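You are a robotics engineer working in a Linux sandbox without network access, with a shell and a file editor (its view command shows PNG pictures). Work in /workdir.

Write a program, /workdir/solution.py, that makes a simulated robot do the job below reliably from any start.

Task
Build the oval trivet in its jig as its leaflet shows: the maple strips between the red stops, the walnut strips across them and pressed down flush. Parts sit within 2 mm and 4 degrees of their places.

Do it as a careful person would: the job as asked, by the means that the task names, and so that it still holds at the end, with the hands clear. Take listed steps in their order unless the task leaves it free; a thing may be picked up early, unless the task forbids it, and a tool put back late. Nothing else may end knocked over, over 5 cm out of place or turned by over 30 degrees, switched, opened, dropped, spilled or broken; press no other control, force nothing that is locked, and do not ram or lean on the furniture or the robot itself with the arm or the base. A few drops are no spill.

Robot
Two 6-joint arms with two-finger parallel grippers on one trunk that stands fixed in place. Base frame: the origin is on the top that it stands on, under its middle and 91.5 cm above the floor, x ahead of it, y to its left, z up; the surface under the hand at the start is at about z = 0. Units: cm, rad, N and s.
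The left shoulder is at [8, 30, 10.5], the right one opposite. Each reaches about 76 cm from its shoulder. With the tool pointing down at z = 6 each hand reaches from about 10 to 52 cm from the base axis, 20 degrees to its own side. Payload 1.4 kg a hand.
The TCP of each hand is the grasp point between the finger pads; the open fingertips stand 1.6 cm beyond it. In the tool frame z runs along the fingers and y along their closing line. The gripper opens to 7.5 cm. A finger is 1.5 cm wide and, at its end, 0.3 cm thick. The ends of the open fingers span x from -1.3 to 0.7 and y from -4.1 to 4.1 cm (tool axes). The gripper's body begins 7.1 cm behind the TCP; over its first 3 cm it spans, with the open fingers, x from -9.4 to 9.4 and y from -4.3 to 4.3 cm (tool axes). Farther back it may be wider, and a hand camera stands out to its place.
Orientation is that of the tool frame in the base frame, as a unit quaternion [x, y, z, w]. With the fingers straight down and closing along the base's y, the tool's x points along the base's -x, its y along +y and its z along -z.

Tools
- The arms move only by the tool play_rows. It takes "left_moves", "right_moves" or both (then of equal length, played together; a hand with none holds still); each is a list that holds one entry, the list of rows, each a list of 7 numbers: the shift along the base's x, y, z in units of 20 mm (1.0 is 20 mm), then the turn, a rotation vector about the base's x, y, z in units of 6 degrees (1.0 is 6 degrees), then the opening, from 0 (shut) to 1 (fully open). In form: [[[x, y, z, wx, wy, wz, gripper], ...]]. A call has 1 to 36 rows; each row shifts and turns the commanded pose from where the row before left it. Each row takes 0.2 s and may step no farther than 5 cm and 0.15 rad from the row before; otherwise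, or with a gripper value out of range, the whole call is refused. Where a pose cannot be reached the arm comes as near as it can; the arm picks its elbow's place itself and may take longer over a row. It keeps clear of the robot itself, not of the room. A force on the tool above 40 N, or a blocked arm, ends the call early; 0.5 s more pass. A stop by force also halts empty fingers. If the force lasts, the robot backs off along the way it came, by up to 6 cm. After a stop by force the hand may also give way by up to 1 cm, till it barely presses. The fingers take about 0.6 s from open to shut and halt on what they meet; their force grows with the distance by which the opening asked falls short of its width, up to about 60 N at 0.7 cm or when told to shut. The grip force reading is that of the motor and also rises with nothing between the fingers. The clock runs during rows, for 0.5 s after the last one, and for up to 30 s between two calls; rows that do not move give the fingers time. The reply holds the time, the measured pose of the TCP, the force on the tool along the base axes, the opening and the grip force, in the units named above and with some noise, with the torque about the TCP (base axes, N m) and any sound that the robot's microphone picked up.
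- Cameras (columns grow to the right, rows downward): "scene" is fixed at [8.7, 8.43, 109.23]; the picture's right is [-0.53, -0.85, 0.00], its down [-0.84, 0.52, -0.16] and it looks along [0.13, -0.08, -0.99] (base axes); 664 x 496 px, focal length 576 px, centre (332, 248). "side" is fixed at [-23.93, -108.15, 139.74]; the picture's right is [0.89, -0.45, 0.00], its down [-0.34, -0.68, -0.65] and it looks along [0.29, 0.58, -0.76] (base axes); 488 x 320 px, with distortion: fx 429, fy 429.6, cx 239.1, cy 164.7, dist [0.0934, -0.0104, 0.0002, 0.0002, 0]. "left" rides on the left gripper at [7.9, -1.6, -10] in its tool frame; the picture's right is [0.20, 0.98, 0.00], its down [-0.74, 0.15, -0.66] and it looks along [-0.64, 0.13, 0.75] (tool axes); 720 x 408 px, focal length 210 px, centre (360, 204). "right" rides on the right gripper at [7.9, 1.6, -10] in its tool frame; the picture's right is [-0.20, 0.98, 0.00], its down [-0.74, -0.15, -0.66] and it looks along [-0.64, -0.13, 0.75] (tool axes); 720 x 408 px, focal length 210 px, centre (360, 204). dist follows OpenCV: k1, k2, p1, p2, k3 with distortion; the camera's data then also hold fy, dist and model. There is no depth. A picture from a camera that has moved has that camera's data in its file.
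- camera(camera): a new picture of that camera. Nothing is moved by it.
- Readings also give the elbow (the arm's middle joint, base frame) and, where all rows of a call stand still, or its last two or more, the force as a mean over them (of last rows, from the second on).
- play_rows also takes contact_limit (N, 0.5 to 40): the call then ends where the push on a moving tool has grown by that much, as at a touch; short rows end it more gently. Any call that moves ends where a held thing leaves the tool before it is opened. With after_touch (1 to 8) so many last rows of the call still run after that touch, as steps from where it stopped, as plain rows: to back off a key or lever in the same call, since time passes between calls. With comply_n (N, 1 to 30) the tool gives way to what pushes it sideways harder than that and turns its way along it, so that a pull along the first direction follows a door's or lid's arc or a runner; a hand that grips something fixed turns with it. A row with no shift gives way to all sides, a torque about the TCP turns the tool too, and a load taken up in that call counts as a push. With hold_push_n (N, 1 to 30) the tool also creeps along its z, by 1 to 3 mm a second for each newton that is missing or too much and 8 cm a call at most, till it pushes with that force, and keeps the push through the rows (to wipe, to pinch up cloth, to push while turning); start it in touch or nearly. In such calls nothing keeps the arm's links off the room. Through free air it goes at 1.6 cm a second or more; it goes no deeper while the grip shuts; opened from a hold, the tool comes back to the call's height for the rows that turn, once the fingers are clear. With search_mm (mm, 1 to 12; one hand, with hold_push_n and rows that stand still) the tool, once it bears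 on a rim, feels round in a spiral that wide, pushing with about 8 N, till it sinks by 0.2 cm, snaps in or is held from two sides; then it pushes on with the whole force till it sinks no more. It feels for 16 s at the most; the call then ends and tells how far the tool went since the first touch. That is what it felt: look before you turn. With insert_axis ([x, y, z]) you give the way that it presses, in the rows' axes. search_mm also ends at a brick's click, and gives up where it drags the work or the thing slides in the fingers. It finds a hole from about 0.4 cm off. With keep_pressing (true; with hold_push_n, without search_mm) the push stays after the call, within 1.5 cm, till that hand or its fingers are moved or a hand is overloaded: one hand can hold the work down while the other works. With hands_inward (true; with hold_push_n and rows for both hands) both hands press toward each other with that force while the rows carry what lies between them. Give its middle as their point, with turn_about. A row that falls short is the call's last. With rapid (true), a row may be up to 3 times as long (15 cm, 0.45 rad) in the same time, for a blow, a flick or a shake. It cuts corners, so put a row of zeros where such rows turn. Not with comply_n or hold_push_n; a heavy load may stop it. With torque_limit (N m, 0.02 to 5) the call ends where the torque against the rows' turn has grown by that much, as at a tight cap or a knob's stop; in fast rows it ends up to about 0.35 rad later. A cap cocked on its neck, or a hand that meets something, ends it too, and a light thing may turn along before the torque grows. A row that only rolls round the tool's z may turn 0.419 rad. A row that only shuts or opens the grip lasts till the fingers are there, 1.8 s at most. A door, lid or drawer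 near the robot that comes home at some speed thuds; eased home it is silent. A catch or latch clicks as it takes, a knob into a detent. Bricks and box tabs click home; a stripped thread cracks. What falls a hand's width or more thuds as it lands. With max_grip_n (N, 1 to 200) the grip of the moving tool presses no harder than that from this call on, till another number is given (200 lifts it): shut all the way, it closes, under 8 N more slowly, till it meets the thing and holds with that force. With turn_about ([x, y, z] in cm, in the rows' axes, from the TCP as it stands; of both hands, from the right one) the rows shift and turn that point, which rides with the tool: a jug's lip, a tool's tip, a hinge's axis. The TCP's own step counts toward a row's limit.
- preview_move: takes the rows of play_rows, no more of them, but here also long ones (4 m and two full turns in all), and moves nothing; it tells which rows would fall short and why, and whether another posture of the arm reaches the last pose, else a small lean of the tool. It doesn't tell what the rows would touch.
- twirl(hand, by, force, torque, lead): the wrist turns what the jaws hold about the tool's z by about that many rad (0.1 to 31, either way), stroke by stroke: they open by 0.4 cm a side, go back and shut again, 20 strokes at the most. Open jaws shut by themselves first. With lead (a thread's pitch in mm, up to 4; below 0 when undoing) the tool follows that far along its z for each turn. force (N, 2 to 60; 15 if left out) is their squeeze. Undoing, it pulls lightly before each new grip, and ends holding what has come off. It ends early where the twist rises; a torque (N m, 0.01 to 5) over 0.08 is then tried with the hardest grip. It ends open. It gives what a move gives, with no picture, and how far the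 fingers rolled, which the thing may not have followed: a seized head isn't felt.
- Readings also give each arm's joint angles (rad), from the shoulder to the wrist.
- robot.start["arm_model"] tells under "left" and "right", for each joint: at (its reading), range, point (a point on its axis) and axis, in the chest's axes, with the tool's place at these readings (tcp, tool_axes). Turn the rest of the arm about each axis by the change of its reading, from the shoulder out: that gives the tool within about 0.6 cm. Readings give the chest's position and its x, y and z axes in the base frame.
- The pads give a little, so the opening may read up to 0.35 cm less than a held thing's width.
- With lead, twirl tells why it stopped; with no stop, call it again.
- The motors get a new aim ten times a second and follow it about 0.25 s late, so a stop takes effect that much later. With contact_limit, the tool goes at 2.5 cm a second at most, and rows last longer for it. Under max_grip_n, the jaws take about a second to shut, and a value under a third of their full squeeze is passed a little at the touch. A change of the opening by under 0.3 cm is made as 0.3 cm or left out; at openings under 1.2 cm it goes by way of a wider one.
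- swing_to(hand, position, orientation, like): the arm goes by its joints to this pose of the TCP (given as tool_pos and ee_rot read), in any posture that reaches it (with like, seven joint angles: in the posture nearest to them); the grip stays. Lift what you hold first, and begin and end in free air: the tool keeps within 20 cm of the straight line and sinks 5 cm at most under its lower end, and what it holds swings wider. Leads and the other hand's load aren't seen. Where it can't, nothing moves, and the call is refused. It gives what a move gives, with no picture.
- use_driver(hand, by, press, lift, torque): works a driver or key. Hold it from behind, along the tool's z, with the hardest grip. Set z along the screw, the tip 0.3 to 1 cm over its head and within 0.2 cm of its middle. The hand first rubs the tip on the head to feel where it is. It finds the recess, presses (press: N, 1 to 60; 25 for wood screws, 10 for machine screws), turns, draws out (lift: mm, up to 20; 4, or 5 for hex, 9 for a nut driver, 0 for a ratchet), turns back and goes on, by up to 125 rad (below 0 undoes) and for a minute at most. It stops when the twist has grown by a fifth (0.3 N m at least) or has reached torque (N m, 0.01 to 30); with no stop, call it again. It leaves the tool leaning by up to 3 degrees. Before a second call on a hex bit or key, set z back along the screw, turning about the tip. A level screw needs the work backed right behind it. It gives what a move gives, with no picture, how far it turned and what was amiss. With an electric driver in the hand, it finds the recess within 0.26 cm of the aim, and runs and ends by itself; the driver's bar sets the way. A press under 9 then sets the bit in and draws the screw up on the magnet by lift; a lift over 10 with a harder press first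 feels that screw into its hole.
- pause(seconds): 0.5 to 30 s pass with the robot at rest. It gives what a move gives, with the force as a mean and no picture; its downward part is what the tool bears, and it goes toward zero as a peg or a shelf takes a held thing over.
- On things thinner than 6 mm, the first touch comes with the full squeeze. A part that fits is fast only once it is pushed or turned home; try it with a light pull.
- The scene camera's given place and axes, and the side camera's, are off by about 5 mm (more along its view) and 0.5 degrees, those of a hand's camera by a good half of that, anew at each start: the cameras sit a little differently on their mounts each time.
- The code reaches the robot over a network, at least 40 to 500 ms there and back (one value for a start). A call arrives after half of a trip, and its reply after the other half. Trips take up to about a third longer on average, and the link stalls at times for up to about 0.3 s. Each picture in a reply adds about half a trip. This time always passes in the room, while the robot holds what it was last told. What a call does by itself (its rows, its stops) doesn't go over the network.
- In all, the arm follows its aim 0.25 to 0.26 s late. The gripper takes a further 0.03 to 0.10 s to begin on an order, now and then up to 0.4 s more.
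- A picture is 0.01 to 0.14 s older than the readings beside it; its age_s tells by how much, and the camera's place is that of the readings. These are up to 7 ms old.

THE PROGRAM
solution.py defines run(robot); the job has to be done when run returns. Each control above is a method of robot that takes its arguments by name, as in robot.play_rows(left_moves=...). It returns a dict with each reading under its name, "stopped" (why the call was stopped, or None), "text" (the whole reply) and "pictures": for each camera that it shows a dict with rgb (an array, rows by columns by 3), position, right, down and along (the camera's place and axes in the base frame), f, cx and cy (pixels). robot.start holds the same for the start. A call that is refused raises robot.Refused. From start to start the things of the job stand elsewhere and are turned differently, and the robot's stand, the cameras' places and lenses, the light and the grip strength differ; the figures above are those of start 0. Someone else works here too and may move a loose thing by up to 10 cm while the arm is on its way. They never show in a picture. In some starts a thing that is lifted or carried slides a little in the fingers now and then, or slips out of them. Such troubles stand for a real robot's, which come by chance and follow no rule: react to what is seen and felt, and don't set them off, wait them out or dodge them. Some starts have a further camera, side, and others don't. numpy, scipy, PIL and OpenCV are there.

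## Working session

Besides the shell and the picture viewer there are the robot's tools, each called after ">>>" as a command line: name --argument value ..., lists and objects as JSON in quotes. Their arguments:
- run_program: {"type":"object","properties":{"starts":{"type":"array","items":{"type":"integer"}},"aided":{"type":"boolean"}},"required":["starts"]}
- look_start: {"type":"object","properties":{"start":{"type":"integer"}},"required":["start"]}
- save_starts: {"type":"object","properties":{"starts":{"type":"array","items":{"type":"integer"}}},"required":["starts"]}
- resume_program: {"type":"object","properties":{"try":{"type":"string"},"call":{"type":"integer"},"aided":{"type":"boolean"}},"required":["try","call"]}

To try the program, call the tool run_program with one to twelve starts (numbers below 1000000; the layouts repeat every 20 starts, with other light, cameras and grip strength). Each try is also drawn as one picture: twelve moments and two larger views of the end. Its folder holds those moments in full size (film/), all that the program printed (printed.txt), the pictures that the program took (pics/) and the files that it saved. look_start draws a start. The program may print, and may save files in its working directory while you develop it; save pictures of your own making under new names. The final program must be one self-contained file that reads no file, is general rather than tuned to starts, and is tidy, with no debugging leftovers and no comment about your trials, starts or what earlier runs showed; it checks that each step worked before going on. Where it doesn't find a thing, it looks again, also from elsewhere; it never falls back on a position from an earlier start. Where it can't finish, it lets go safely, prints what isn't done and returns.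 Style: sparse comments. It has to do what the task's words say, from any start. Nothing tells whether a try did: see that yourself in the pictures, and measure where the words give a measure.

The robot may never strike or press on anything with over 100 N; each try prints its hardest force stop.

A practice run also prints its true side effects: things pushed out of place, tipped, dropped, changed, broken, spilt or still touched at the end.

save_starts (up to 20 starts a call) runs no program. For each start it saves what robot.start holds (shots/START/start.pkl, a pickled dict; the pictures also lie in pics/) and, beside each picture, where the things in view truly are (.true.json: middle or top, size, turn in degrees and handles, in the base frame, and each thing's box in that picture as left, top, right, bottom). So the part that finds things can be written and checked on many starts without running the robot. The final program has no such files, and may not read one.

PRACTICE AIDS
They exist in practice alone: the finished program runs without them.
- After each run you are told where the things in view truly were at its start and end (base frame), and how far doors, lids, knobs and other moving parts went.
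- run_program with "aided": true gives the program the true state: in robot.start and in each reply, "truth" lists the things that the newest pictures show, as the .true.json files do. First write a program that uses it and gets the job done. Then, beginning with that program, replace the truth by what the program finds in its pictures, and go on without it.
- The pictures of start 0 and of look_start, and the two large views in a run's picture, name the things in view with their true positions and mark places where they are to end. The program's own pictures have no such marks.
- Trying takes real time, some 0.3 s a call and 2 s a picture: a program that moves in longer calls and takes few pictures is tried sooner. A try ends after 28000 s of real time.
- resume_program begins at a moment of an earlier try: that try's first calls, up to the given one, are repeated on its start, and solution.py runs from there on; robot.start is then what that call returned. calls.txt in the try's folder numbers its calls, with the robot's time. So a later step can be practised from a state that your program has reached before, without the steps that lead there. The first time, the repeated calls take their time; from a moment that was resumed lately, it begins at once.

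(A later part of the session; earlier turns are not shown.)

>>> run_program --starts '[20,22,25,26]' --aided true

```text
start 20: the program ran to its end; ended at 1358 s after 607 calls; force stops 0; side effects: none; picture: runs/020_start20/film.png
truly, at the start (base frame, cm): short notched maple strip middle [23.8, 21.0, 2.1], turned 0.0 degrees; medium notched maple strip middle [31.7, 31.7, 2.1], turned 168.0 degrees; long notched maple strip middle [31.0, 12.2, 2.1], turned 0.0 degrees; medium notched maple strip middle [32.0, 16.6, 2.1], turned 0.0 degrees; short notched maple strip middle [36.0, 25.4, 2.1], turned 0.0 degrees; short notched walnut strip middle [23.5, -31.0, 2.1], turned 0.0 degrees; medium notched walnut strip middle [29.0, -22.2, 2.1], turned 0.0 degrees; long notched walnut strip middle [31.0, -39.8, 2.1], turned 0.0 degrees; long notched walnut strip middle [32.5, -26.6, 2.1], turned 0.0 degrees; medium notched walnut strip middle [34.0, -35.4, 2.1], turned 0.0 degrees; short notched walnut strip middle [38.0, -31.0, 2.1], turned 0.0 degrees; trivet leaflet middle [58.1, -25.0, 13.3], turned -90.0 degrees; featherboard leaflet middle [58.1, 19.0, 13.3], turned -90.0 degrees; grey kit board middle [31.0, -5.0, 0.6], turned -90.0 degrees; trivet jig middle [27.5, -5.0, 2.2], turned -90.0 degrees; ear defenders middle [53.0, -56.6, 4.1], turned -90.0 degrees
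truly, at the end (base frame, cm): short notched maple strip middle [34.3, -5.0, 3.5], turned -90.0 degrees; medium notched maple strip middle [24.1, -5.0, 3.5], turned 90.0 degrees; long notched maple strip middle [27.5, -5.0, 3.5], turned -90.0 degrees; medium notched maple strip middle [30.9, -5.0, 3.5], turned -90.0 degrees; short notched maple strip middle [20.7, -5.0, 3.5], turned -90.0 degrees; short notched walnut strip middle [27.5, 3.5, 3.5], turned 0.0 degrees; medium notched walnut strip middle [27.5, 0.1, 3.5], turned 0.0 degrees; long notched walnut strip middle [27.5, -6.7, 3.5], turned 0.0 degrees; long notched walnut strip middle [27.5, -3.3, 3.5], turned 0.0 degrees; medium notched walnut strip middle [27.5, -10.1, 3.5], turned 0.0 degrees; short notched walnut strip middle [27.5, -13.5, 3.5], turned 0.0 degrees; trivet leaflet middle [58.1, -25.0, 13.3], turned -90.0 degrees; trivet jig middle [27.5, -5.0, 2.2], turned -90.0 degrees; grey kit board middle [31.0, -5.0, 0.6], turned -90.0 degrees; featherboard leaflet middle [58.1, 19.0, 13.3], turned -90.0 degrees; ear defenders middle [53.0, -56.6, 4.1], turned -90.0 degrees

start 22: the program ran to its end; ended at 1321 s after 585 calls; force stops 0; side effects: none; picture: runs/020_start22/film.png
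truly, at the start (base frame, cm): short notched maple strip middle [28.8, 16.0, 2.1], turned 0.0 degrees; medium notched maple strip middle [36.0, 24.8, 2.1], turned 0.0 degrees; long notched maple strip middle [36.0, 7.2, 2.1], turned 0.0 degrees; medium notched maple strip middle [37.0, 11.6, 2.1], turned 0.0 degrees; short notched maple strip middle [41.0, 20.4, 2.1], turned 0.0 degrees; short notched walnut strip middle [28.5, -36.0, 2.1], turned 0.0 degrees; medium notched walnut strip middle [34.0, -27.2, 2.1], turned 0.0 degrees; long notched walnut strip middle [36.0, -44.8, 2.1], turned 0.0 degrees; long notched walnut strip middle [37.5, -31.6, 2.1], turned 0.0 degrees; medium notched walnut strip middle [39.0, -40.4, 2.1], turned 0.0 degrees; short notched walnut strip middle [43.0, -36.0, 2.1], turned 0.0 degrees; trivet leaflet middle [63.3, -30.9, 13.3], turned -92.0 degrees; grey kit board middle [36.0, -10.0, 0.6], turned -90.0 degrees; trivet jig middle [32.5, -10.0, 2.2], turned -90.0 degrees; featherboard leaflet middle [63.1, 14.0, 13.3], turned -90.0 degrees; ear defenders middle [58.0, -61.6, 4.1], turned -90.0 degrees
truly, at the end (base frame, cm): short notched maple strip middle [39.5, -10.6, 3.5], turned -90.0 degrees; medium notched maple strip middle [29.3, -10.7, 3.5], turned -90.0 degrees; long notched maple strip middle [32.7, -10.6, 3.5], turned -90.0 degrees; medium notched maple strip middle [36.1, -10.6, 3.5], turned -90.0 degrees; short notched maple strip middle [25.9, -10.7, 3.5], turned -90.0 degrees; short notched walnut strip middle [32.6, -2.1, 3.5], turned 0.0 degrees; medium notched walnut strip middle [32.6, -5.5, 3.5], turned -179.0 degrees; long notched walnut strip middle [32.7, -12.3, 3.5], turned 0.0 degrees; long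 notched walnut strip middle [32.7, -8.9, 3.5], turned 0.0 degrees; medium notched walnut strip middle [32.7, -15.7, 3.5], turned 1.0 degrees; short notched walnut strip middle [32.7, -19.1, 3.5], turned 0.0 degrees; trivet jig middle [32.6, -10.7, 2.2], turned -90.0 degrees; grey kit board middle [36.0, -10.0, 0.6], turned -90.0 degrees; trivet leaflet middle [63.3, -30.9, 13.3], turned -92.0 degrees; featherboard leaflet middle [63.1, 14.0, 13.3], turned -90.0 degrees; ear defenders middle [58.0, -61.6, 4.1], turned -90.0 degrees

start 25: the program ran to its end; ended at 377 s after 137 calls; force stops 0; side effects: none; picture: runs/020_start25/film.png
truly, at the start (base frame, cm): short notched maple strip middle [28.8, 31.0, 2.1], turned 0.0 degrees; medium notched maple strip middle [33.0, 41.2, 2.1], turned 7.0 degrees; long notched maple strip middle [36.0, 22.2, 2.1], turned 0.0 degrees; medium notched maple strip middle [37.0, 26.6, 2.1], turned 0.0 degrees; short notched maple strip middle [41.0, 35.4, 2.1], turned 0.0 degrees; short notched walnut strip middle [28.5, -21.0, 2.1], turned 0.0 degrees; medium notched walnut strip middle [34.0, -12.2, 2.1], turned 0.0 degrees; long notched walnut strip middle [36.0, -29.8, 2.1], turned 0.0 degrees; long notched walnut strip middle [35.7, -16.0, 2.1], turned 176.0 degrees; medium notched walnut strip middle [39.0, -25.4, 2.1], turned 0.0 degrees; short notched walnut strip middle [43.0, -21.0, 2.1], turned 0.0 degrees; featherboard leaflet middle [63.1, 29.0, 13.3], turned -90.0 degrees; ear defenders middle [58.0, -46.6, 4.1], turned -90.0 degrees; trivet leaflet middle [63.1, -15.0, 13.3], turned -90.0 degrees; grey kit board middle [36.0, 5.0, 0.6], turned -90.0 degrees; trivet jig middle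 [32.5, 5.0, 2.2], turned -90.0 degrees
truly, at the end (base frame, cm): short notched maple strip middle [28.8, 31.0, 2.1], turned 0.0 degrees; medium notched maple strip middle [33.0, 41.2, 2.1], turned 7.0 degrees; long notched maple strip middle [32.5, 5.0, 3.5], turned -90.0 degrees; medium notched maple strip middle [34.7, -7.3, 4.1], turned 42.0 degrees; short notched maple strip middle [41.0, 35.4, 2.1], turned 0.0 degrees; short notched walnut strip middle [28.5, -21.0, 2.1], turned 0.0 degrees; medium notched walnut strip middle [34.0, -12.2, 2.1], turned 0.0 degrees; long notched walnut strip middle [36.0, -29.8, 2.1], turned 0.0 degrees; long notched walnut strip middle [35.8, -16.0, 2.1], turned 176.0 degrees; medium notched walnut strip middle [39.0, -25.4, 2.1], turned 0.0 degrees; short notched walnut strip middle [43.0, -21.0, 2.1], turned 0.0 degrees; trivet jig middle [32.5, 5.0, 2.2], turned -90.0 degrees; grey kit board middle [36.0, 5.0, 0.6], turned -90.0 degrees; steel bench weight middle [32.0, -59.1, 10.1], turned -90.0 degrees; dowel box lid middle [32.0, -59.1, 6.8], turned -96.0 degrees; ear defenders middle [58.0, -46.6, 4.1], turned -90.0 degrees
Not done: 21.2 cm maple in row +1, 21.2 cm maple in row -1, 14.2 cm maple in row +2, 14.2 cm maple in row -2, 20.0 cm walnut in row +0.5, 20.0 cm walnut in row -0.5, 17.2 cm walnut in row +1.5, 17.2 cm walnut in row -1.5, 10.6 cm walnut in row +2.5, 10.6 cm walnut in row -2.5

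start 26: the program ran to its end; ended at 645 s after 258 calls; force stops 0; side effects: none; picture: runs/020_start26/film.png
truly, at the start (base frame, cm): short notched maple strip middle [28.8, 26.0, 2.1], turned 0.0 degrees; medium notched maple strip middle [36.0, 34.8, 2.1], turned 0.0 degrees; long notched maple strip middle [36.0, 17.2, 2.1], turned 0.0 degrees; medium notched maple strip middle [37.0, 21.6, 2.1], turned 0.0 degrees; short notched maple strip middle [41.0, 30.4, 2.1], turned 0.0 degrees; short notched walnut strip middle [28.5, -26.0, 2.1], turned 0.0 degrees; medium notched walnut strip middle [34.0, -17.2, 2.1], turned 0.0 degrees; long notched walnut strip middle [34.8, -37.2, 2.1], turned -171.0 degrees; long notched walnut strip middle [37.5, -21.6, 2.1], turned 0.0 degrees; medium notched walnut strip middle [39.0, -30.4, 2.1], turned 0.0 degrees; short notched walnut strip middle [43.0, -26.0, 2.1], turned 0.0 degrees; featherboard leaflet middle [63.1, 24.0, 13.3], turned -90.0 degrees; trivet leaflet middle [63.1, -20.0, 13.3], turned -90.0 degrees; ear defenders middle [58.0, -51.6, 4.1], turned -90.0 degrees; grey kit board middle [36.0, 0.0, 0.6], turned -90.0 degrees; trivet jig middle [32.5, 0.0, 2.2], turned -90.0 degrees
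truly, at the end (base frame, cm): short notched maple strip middle [28.8, 26.0, 2.1], turned 0.0 degrees; medium notched maple strip middle [36.0, 34.8, 2.1], turned 0.0 degrees; long notched maple strip middle [32.2, -0.9, 3.6], turned 90.0 degrees; medium notched maple strip middle [34.1, -1.4, 3.5], turned -90.0 degrees; short notched maple strip middle [41.0, 30.4, 2.1], turned 0.0 degrees; short notched walnut strip middle [28.5, -26.0, 2.1], turned 0.0 degrees; medium notched walnut strip middle [34.0, -17.2, 2.1], turned 0.0 degrees; long notched walnut strip middle [34.8, -37.2, 2.1], turned -171.0 degrees; long notched walnut strip middle [37.5, -21.6, 2.1], turned 0.0 degrees; medium notched walnut strip middle [39.0, -30.4, 2.1], turned 0.0 degrees; short notched walnut strip middle [43.0, -26.0, 2.1], turned 0.0 degrees; trivet jig middle [32.4, -0.9, 2.2], turned -90.0 degrees; grey kit board middle [36.0, 0.0, 0.6], turned -90.0 degrees; steel bench weight middle [32.0, -64.1, 10.1], turned -90.0 degrees; featherboard leaflet middle [63.1, 24.0, 13.3], turned -90.0 degrees; dowel box lid middle [32.0, -64.1, 6.8], turned -96.0 degrees
Not done: 23.8 cm maple in row +0, 21.2 cm maple in row +1, 21.2 cm maple in row -1, 14.2 cm maple in row +2, 14.2 cm maple in row -2, 20.0 cm walnut in row +0.5, 20.0 cm walnut in row -0.5, 17.2 cm walnut in row +1.5, 17.2 cm walnut in row -1.5, 10.6 cm walnut in row +2.5, 10.6 cm walnut in row -2.5
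```

```bash
cd /workdir && ls && wc -l src/*.py && ls runs | tail -30
```

```text
build.py
dev
pics
runs
sets
shots
solution.py
src
src_bak_019
start0
view
  234 src/1_model.py
  335 src/2_vision.py
  202 src/3_arm.py
   74 src/4_bench.py
  335 src/5_eyes.py
  377 src/6_job.py
   68 src/9_dev.py
 1625 total
012_start12
013_start1
013_start11
013_start3
013_start5
016_start2
016_start4
016_start6
016_start7
016_start8
016_start9
017_start4
018_start10
018_start13
018_start14
018_start15
018_start16
018_start17
018_start18
018_start19
018_start4
018_start544
019_start20
019_start22
019_start25
019_start26
020_start20
020_start22
020_start25
020_start26
```

```bash
cd /workdir && cat src/6_job.py
```

```text
# ---------------------------------------------------------------- the job

CARRY = 6.9
SHAKE = np.array([0.25, 0.25, 1.2 * DEG])
SHAKES = np.array([(1, 0, 1), (0, 1, -1), (-1, 0, 1), (0, -1, -1), (1, 0, -1), (0, 1, 1), (-1, 0, -1), (0, -1, 1), (0, 0, 0)])
Grip = collections.namedtuple("Grip", "arm tool room")


class Job(Watch):
    def __init__(self, robot):
        super().__init__(robot)
        self.presses, self.random = 0, np.random.default_rng(0)

    def grips(self, strip, leans=(20, 10, 0, 30)):
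        """The ways to take a strip, best first, or shuffled after repeated setbacks. `tool` is in the strip's frame."""
        choices = []
        for flip, along in itertools.product((np.eye(4), FLIP), strip.teeth):
            room = self.finger_room(strip, strip.T @ flip, along)
            end_unseen = max(along + strip.length / 2 - 8.5, 0) * (strip.wood == WALNUT)
            cost = abs(along + 1) / 3 + end_unseen + 12 * max(0.5 - room.min(), 0)
            for rank, lean in enumerate(leans):
                tool = flip @ tool_pose((along + (lean - 11) / 50, 0, strip.grip_level), 0, lean * DEG)
                choices.append((cost + rank + self.random.uniform(0, 3) * (self.setbacks // 2), tool, room))
        choices = [choice for choice in choices if choice[2].min() >= 0] or choices
        for (_, tool, room), arm in itertools.product(sorted(choices, key=lambda c: c[0]), self.nearest(strip)):
            if arm.reaches(strip.T @ tool, raised(strip.T @ tool, max(CARRY - strip.T[2, 3], 2.5))):
                yield Grip(arm, tool, room.clip(0.15))

    def facing(self, arm, tool, goal):
        """The goal, or the goal turned end for end, to which an arm can bring a strip held at `tool`."""
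        for T in (goal, goal @ FLIP):
            if arm.reaches(T @ tool, raised(T @ tool, CARRY - T[2, 3])):
                return T
        return None

    def take(self, strip, grip, least_match=0.35):
        """Steers the fingers round a strip and closes them."""
        arm, (plus, minus) = grip.arm, grip.room
        aim = grip.tool @ pose((0, (plus - minus) / 2, 0))
        note("take", arm.side, fmt(difference(grip.tool, tool_pose((0, 0, 0)))), grip.room)  #dev
        self.use(arm)
        self.travel(arm, raised(strip.T @ aim, 2.2), strip.size[1] + plus + minus)
        for height in (2.2, 0):
            for attempt in range(4):
                if attempt or not height:
                    arm.move(raised(strip.T @ aim, height), stride=1.0)
                self.look(arm)
                if strip.match < least_match * (1 if height else 0.6):
                    raise Setback("the strip has moved")
                error = np.abs(difference(inv(strip.T) @ raised(arm.T, -height), aim))
                note("  take error", height, fmt(error), round(strip.match, 2))  #dev
                if error[1] < 0.5 * grip.room.min() and (height or error[0] < 0.25 and error[2] < 0.15):
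                    break
                if not height and error[2] > (0.3 if attempt else 0.5):
                    raise Setback("the fingers can't get down beside the strip")
        arm.grip(0)
        note("  width", arm.width, "lag", fmt(arm.lag))  #dev
        if arm.width < 0.8 or abs(arm.width + 0.1 - strip.size[1]) > 0.3 and strip.roll % 1 == 0:
            raise Setback("the strip isn't between the fingers")
        off = difference(grip.tool @ inv(arm.T) @ strip.T, np.eye(4))
        arm.held, arm.hold = strip, inv(grip.tool) @ pose(off[:3] * (1, 0, 1), off[3:] * (0, 1, 0))
        self.loose.remove(strip)

    def carry(self, arm, T):
        """Lifts the held strip, and brings it level to a pose at carrying height above T."""
        here = arm.T @ arm.hold
        level = pose((*here[:2, 3], max(CARRY, here[2, 3] + 1.5)), (0, 0, heading(here)))
        lift = [raised(arm.T, 1.0), level @ inv(arm.hold)] if here[2, 3] < 9 else []
        arm.move(*lift, raised(T, CARRY - T[2, 3]) @ inv(arm.hold), stride=3.0)
        self.look_held(arm)

    def look_held(self, arm):
        if arm.width < 0.6:
            raise Setback("the strip has slipped out")
        self.look(arm)

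    def release(self, arm, room):
        """Opens the fingers, rises, and counts the strip as loose again."""
        strip = arm.held
        arm.move(arm.T, touching=True, wait=0)
        arm.grip(strip.size[1] + 1.2)
        strip.T, strip.slack, arm.held = arm.T @ arm.hold, room, None
        self.loose.append(strip)
        arm.move(raised(arm.T, 3.0), stride=1.0)

    def put_down(self, arm):
        """Sets the held strip on a free part of the board, within reach of the arm that should lay it."""
        strip, tool = arm.held, inv(arm.hold)
        usual = tool_pose((-1.7, 0, 0), 0, 20 * DEG)
        arms = self.arms if strip.wood == MAPLE else self.arms[::-1]
        layer = max(arms, key=lambda arm: self.facing(arm, usual, self.goal(self.step)) is not None)
        near = self.jig.T[:3, 3] + (0, 0.5 * layer.chain.points[0, 1], 0)
        for spot in self.free_spots(strip, near)[::3]:
            T = self.facing(arm, tool, spot)
            if T is not None and self.facing(layer, usual, spot) is not None:
                break
        else:
            raise Setback("there is no room to put the strip down")
        note("put down at", T[:3, 3].round(1), round(heading(T) / DEG))  #dev
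        self.carry(arm, T)
        arm.move(raised(T, 0.8) @ inv(arm.hold), stride=1.5)
        self.look_held(arm)
        arm.move(raised(T, -0.3) @ inv(arm.hold), stride=0.4, touching=True)
        self.release(arm, LYING)
        self.settle(strip, strip.T[:3, 3], heading(strip.T), self.loose)

    def meeting(self, strip, grip):
        """How one hand can offer a strip to the other in mid-air, a quarter turn nearer upright.

        Returns the taker, the giver's pose, the turn, and where along the strip the taker should grip."""
        taker = self.arms[grip.arm is self.arms[0]]
        side = np.sign(taker.chain.points[0, 1])
        middle = np.array([34, 7 * side, 14])
        for turns, flip in itertools.product((1, -1), (np.eye(4), FLIP)):
            T = pose(middle, (0, 0, taker.chain.bearing(middle))) @ flip @ quarter(turns) @ grip.tool
            ahead = apply(flip @ grip.tool, TIP)[0]
            if (strip.roll + turns) % 4 != 2 and ahead > 1 and T[1, 2] * side > 0 and grip.arm.reaches(T):
                return taker, T, turns, min(strip.teeth, key=lambda tooth: abs(ahead - 2 * PITCH - tooth))
        return None

    def turn_over(self, strip):
        """Gives a strip a quarter turn about its length by passing it from one hand to the other."""
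        for grip in self.grips(strip, leans=(0, 10, 20)):
            meeting = self.meeting(strip, grip)
            if meeting:
                break
        else:
            return self.shift(strip)
        giver, (taker, T, turns, along) = grip.arm, meeting
        self.use(taker)
        self.take(strip, grip)
        giver.move(raised(giver.T, 1.0), raised(giver.T, 9 - giver.tip[2]), T, stride=3.0)
        if giver.width < 0.6:
            raise Setback("the strip has slipped out")
        offered = Strip(strip.wood, strip.length, giver.T @ giver.hold @ quarter(-turns))
        offered.roll, offered.slack = (strip.roll + turns) % 4, LEANING
        self.loose.append(offered)
        try:
            self.receive(taker, offered, along)
        except Setback:
            self.loose.remove(offered)
            taker.grip(4.0)
            taker.move(raised(taker.T, 3.0), stride=2.0)
            self.park(taker)
            raise
        giver.held = None
        giver.grip(3.5)
        giver.move(giver.T @ pose((0, 0, -5)), stride=2.0)
        self.park(giver)
        self.put_down(taker)

    def receive(self, arm, strip, along):
        """Finds the strip that the other hand offers, and grips it."""
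        _, view = self.observe(strip, [arm], turns=(30, 0))
        rivals = [Body(strip.shape, strip.T, LEANING) for _ in range(3)]
        for body, spread in zip(rivals[1:], (0.6, 1.5)):
            body.T = search([view], [body], body.T, slack(*[spread] * 3, 3, 3, 3)) @ body.T
        body = rivals[np.argmax(compare([view], rivals))]
        note("  offered", [round(b.match, 2) for b in rivals], round(body.match, 2), fmt(difference(body.T, strip.T)))  #dev
        dev_draw(view, [body], "x")  #dev
        if body.match < 0.35:
            raise Setback("the offered strip can't be seen")
        strip.T = body.T
        for flip, lean in itertools.product((np.eye(4), FLIP), (20, 30, 10)):
            tool = flip @ tool_pose((along, 0, strip.size[2] / 2 - 1.0), 0, lean * DEG)
            if arm.reaches(strip.T @ tool, raised(strip.T @ tool, 2.2)):
                return self.take(strip, Grip(arm, tool, np.array([1.0, 1.0])), least_match=0)
        raise Setback("the offered strip is out of reach")

    def shift(self, strip):
        """Moves a strip to where it can be taken better."""
        for grip in self.grips(strip):
            self.take(strip, grip)
            return self.put_down(grip.arm)
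        raise Setback("no hand can take the strip")

    def make_room(self, strip):
        """If no finger fits beside a strip, pushes it along to where one does. Returns whether it did."""
        def room(T):
            return max(self.finger_room(strip, T, along).min() for along in strip.teeth)

        if room(strip.T) >= 0:
            return False
        half, under = strip.length / 2, strip.T[2, 3] - strip.size[2] / 2
        for distance, flip in itertools.product(range(2, 12), (np.eye(4), FLIP)):
            T = strip.T @ flip
            lane = apply(T, np.outer(np.arange(-half - 2.5, half + distance, 0.3), (1, 0, 0)))
            ground = self.ground(lane, [strip])
            if room(T @ pose((distance - 1, 0, 0))) < 0.3 or ground.max() > under + 0.3 or not ground[len(lane) * 2 // 3]:
                continue
            for arm, turn, lean in itertools.product(self.nearest(strip), (0, np.pi), (10, 20, 0)):
                start, end = (T @ tool_pose((x - half - 0.8, 0, 0), turn, lean * DEG) for x in (-1, distance))
                if arm.reaches(start, end, raised(start, 5)):
                    note("push", arm.side, distance, turn, lean)  #dev
                    self.use(arm)
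                    self.travel(arm, raised(start, 2.5), 0)
                    self.look(arm)
                    arm.move(start, end, stride=0.6, touching=True)
                    arm.move(raised(arm.T, 3), stride=1.0)
                    strip.T = T @ pose((distance, 0, 0)) @ flip
                    return True
        return False

    def steer(self, arm, goal):
        """Looks at the held strip over its goal in the jig's frame, and returns how far off it is."""
        self.look_held(arm)
        if self.jig.match < 0.35:
            raise Setback("the jig is not where it was seen")
        return arm.held.miss(self.jig.T @ goal)

    def hover(self, arm, goal):
        for _ in range(4):
            arm.move(self.jig.T @ goal @ inv(arm.hold), stride=1.0)
            miss = self.steer(arm, goal)
            note("  hover miss", miss.round(2), dev_truth(self, arm, self.jig.T @ goal))  #dev
            if (np.abs(miss) < (0.13, 0.15, 0.15, 0.3, 0.3)).all():
                return

    def lay(self, arm, goal):
        """Lowers the held strip into its stops or notches, easing it in under light pressure, and lets go."""
        self.carry(arm, self.jig.T @ goal)
        clear, low, limits = (1.0, 0.15, (0.33,) * 3) if arm.held.wood == MAPLE else (2.2, 0.45, (0.65, 0.95, 0.95))
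        for enough in limits:
            self.hover(arm, raised(goal, clear))
            nudge, height, shakes = np.zeros(3), low, [np.zeros(3)]
            for _ in range(5):
                aims = [pose((x, y, height), (0, 0, yaw)) for x, y, yaw in nudge + shakes]
                arm.move(*(self.jig.T @ goal @ aim @ inv(arm.hold) for aim in aims), stride=0.6, touching=True)
                miss = self.steer(arm, goal)
                note("  down", miss.round(2), "lag", fmt(arm.lag), arm.force, dev_truth(self, arm, self.jig.T @ goal))  #dev
                if miss[3:].mean() < enough and miss[3:].max() < enough + 0.4 * (arm.held.wood == WALNUT):
                    return self.release(arm, LANDED)
                if np.abs(miss[:3]).max() > 0.7:
                    break
                nudge = np.clip(nudge - (miss[0], miss[1:3].mean(), (miss[2] - miss[1]) / arm.held.length), -2 * SHAKE, 2 * SHAKE)
                height, shakes = miss[3:].mean() - 0.4, SHAKE * SHAKES
            arm.move(raised(arm.T, clear + 0.3 - miss[3:].mean()), stride=1.0)
        raise Setback("the strip won't go in")

    def press(self, arm, strip, goal):
        """Presses a walnut strip down with the closed fingertips, at its middle or near its higher end."""
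        a, b = strip.miss(goal)[3:]
        along = 0 if abs(a - b) < 0.3 else np.sign(b - a) * (strip.length / 2 - 3)
        for lean, flip in itertools.product((20, 10, 30, 0), (np.eye(4), FLIP)):
            T = goal @ pose((along, 0, HIGH / 2)) @ flip @ tool_pose((0, 0, 0.2), 0, lean * DEG)
            if arm.reaches(T, raised(T, 3)):
                break
        else:
            raise Setback("the strip is out of reach")
        self.travel(arm, raised(T, 2.0), 0)
        self.look(arm)
        self.presses += 1
        arm.move(raised(T, max(a + b, 0) / 2 - 0.7), stride=0.6, touching=True)
        note("  pressed lag", fmt(arm.lag), arm.force)  #dev
        arm.move(raised(T, 2.5), stride=1.0, wait=0)

    def sits(self, strip, step, height=0.3):
        miss = np.abs(strip.miss(self.goal(step)))
        note("  sits?", strip.miss(self.goal(step)).round(2), round(strip.match, 2), dev_truth(self, None, self.goal(step)))  #dev
        return not strip.roll and miss[0] < 0.3 and miss[1:3].max() < 0.25 and miss[3:].max() < height

    def fetch(self, strip, step):
        """Takes an upright strip and lays it in its place, or first moves it to where that can be done."""
        for grip in self.grips(strip):
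            goal = self.facing(grip.arm, grip.tool, self.goal(step))
            if goal is not None and abs(apply(grip.tool, TIP)[0]) < strip.length / 2 - 1.2:
                goal = inv(self.jig.T) @ goal
                self.take(strip, grip)
                return self.lay(grip.arm, goal)
        self.shift(strip)

    def advance(self, step):
        """Looks at a step's strip, or first at any other that is in the way, and does the next thing that it needs."""
        goal = self.goal(step)
        alike = [s for s in self.loose if (s.wood, s.length) == step[:2]]
        strays = [s for s in self.loose if s not in alike and s.slack is not LANDED and self.on_jig(s)]
        if not alike:
            raise Setback("the strip was not found")
        strip = min(strays or alike, key=lambda s: norm(s.T[:2, 3] - goal[:2, 3]) - 20 * s.T[2, 3])
        arm = self.inspect(strip, goal)
        if strays:
            if self.on_jig(strip) and not self.make_room(strip):
                self.shift(strip)
        elif self.sits(strip, step) and (strip.wood == MAPLE or self.presses):
            self.loose.remove(strip)
            self.record(self.done + [step])
            self.presses = self.setbacks = 0
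        elif strip.wood == WALNUT and self.presses < 3 and self.sits(strip, step, 1.2):
            self.press(arm, strip, goal)
        elif not self.make_room(strip):
            self.presses = 0
            if strip.roll % 1:
                self.shift(strip)
            elif strip.roll:
                self.turn_over(strip)
            else:
                self.fetch(strip, step)

    def audit(self):
        """Looks over the uppermost layer; any strip that no longer sits in its place counts as loose again."""
        top = WALNUT if any(step[0] == WALNUT for step in self.done) else MAPLE
        laid = {step: Strip(*step[:2], self.goal(step)) for step in self.done if step[0] == top}
        middle = Strip(*STEPS[0][:2], self.goal(STEPS[0]))
        arm, view = self.observe(middle, self.nearest(list(laid.values())[-1]), height=9.0, turns=(45, 25, 0))
        bodies = [Body(strip.shape, self.goal(step), LANDED) for step, strip in laid.items()]
        self.record([step for step in self.done if step not in laid])
        view.set_backdrop(list(self.models(arm).values()))
        fit([view], bodies)
        dev_draw(view, bodies, "x")  #dev
        for (step, strip), body in zip(laid.items(), bodies):
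            strip.T, strip.slack, strip.match = body.T, LANDED, body.match
            if body.samples < 25 or self.sits(strip, step, 0.4) and body.match > 0.4:
                self.record(self.done + [step])
            else:
                note("AUDIT flags", step)  #dev
                self.loose.append(strip)

    def recover(self):
        """Empties the hands and finds everything anew, from other viewpoints each time."""
        for arm in self.arms:
            if arm.held:
                arm.grip(0)
                if arm.width > 0.6:
                    self.put_down(arm)
                arm.held = None
            elif arm.opening < 1:
                arm.grip(3.0)
        if self.setbacks % 3 == 0 and self.setbacks:
            self.survey(list(self.hand_views()))
        else:
            self.survey_scene([(25, 25)] * (self.setbacks % 3 == 2) + [(55, 0), (0, 55)])

    def build(self):
        """Works through the leaflet. What is laid is checked again after each layer and each setback."""
        tries, lost, checked = collections.Counter(), True, None
        while tries[self.step] < 40:
            step = self.step
            tries[step] += 1
            try:
                if lost:
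                    self.recover()
                    lost, checked = False, None
                elif checked is None or checked != self.done and step in (STEPS[len(MAPLE_ROWS)], None):
                    if self.done:
                        self.audit()
                    checked = self.done
                elif step is None:
                    return True
                else:
                    note("STEP", step)  #dev
                    self.advance(step)
            except Setback as problem:
                note("SETBACK", problem)  #dev
                print("Looking again:", problem)
                self.setbacks, lost = self.setbacks + 1, True
        return False

    def withdraw(self):
        """Sets down whatever is still held, and takes both hands out of the way."""
        for arm in self.arms:
            try:
                if arm.held:
                    arm.move(raised(arm.T, BOARD_TOP + 1 - arm.tip[2]), stride=0.5, touching=True)
                    self.release(arm, LEANING)
                self.park(arm)
            except Setback as problem:
                print(f"The {arm.side} hand can't withdraw: {problem}")


def run(robot):
    robot = dev_robot(robot)  #dev
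    job = Job(robot)
    if not job.build():
        missing = [f"{length} cm {'maple' if wood == MAPLE else 'walnut'} in row {row:+g}"
                   for wood, length, row in STEPS if (wood, length, row) not in job.done]
        print("Not done:", ", ".join(missing) or "the last check of the trivet")
    job.withdraw()
```

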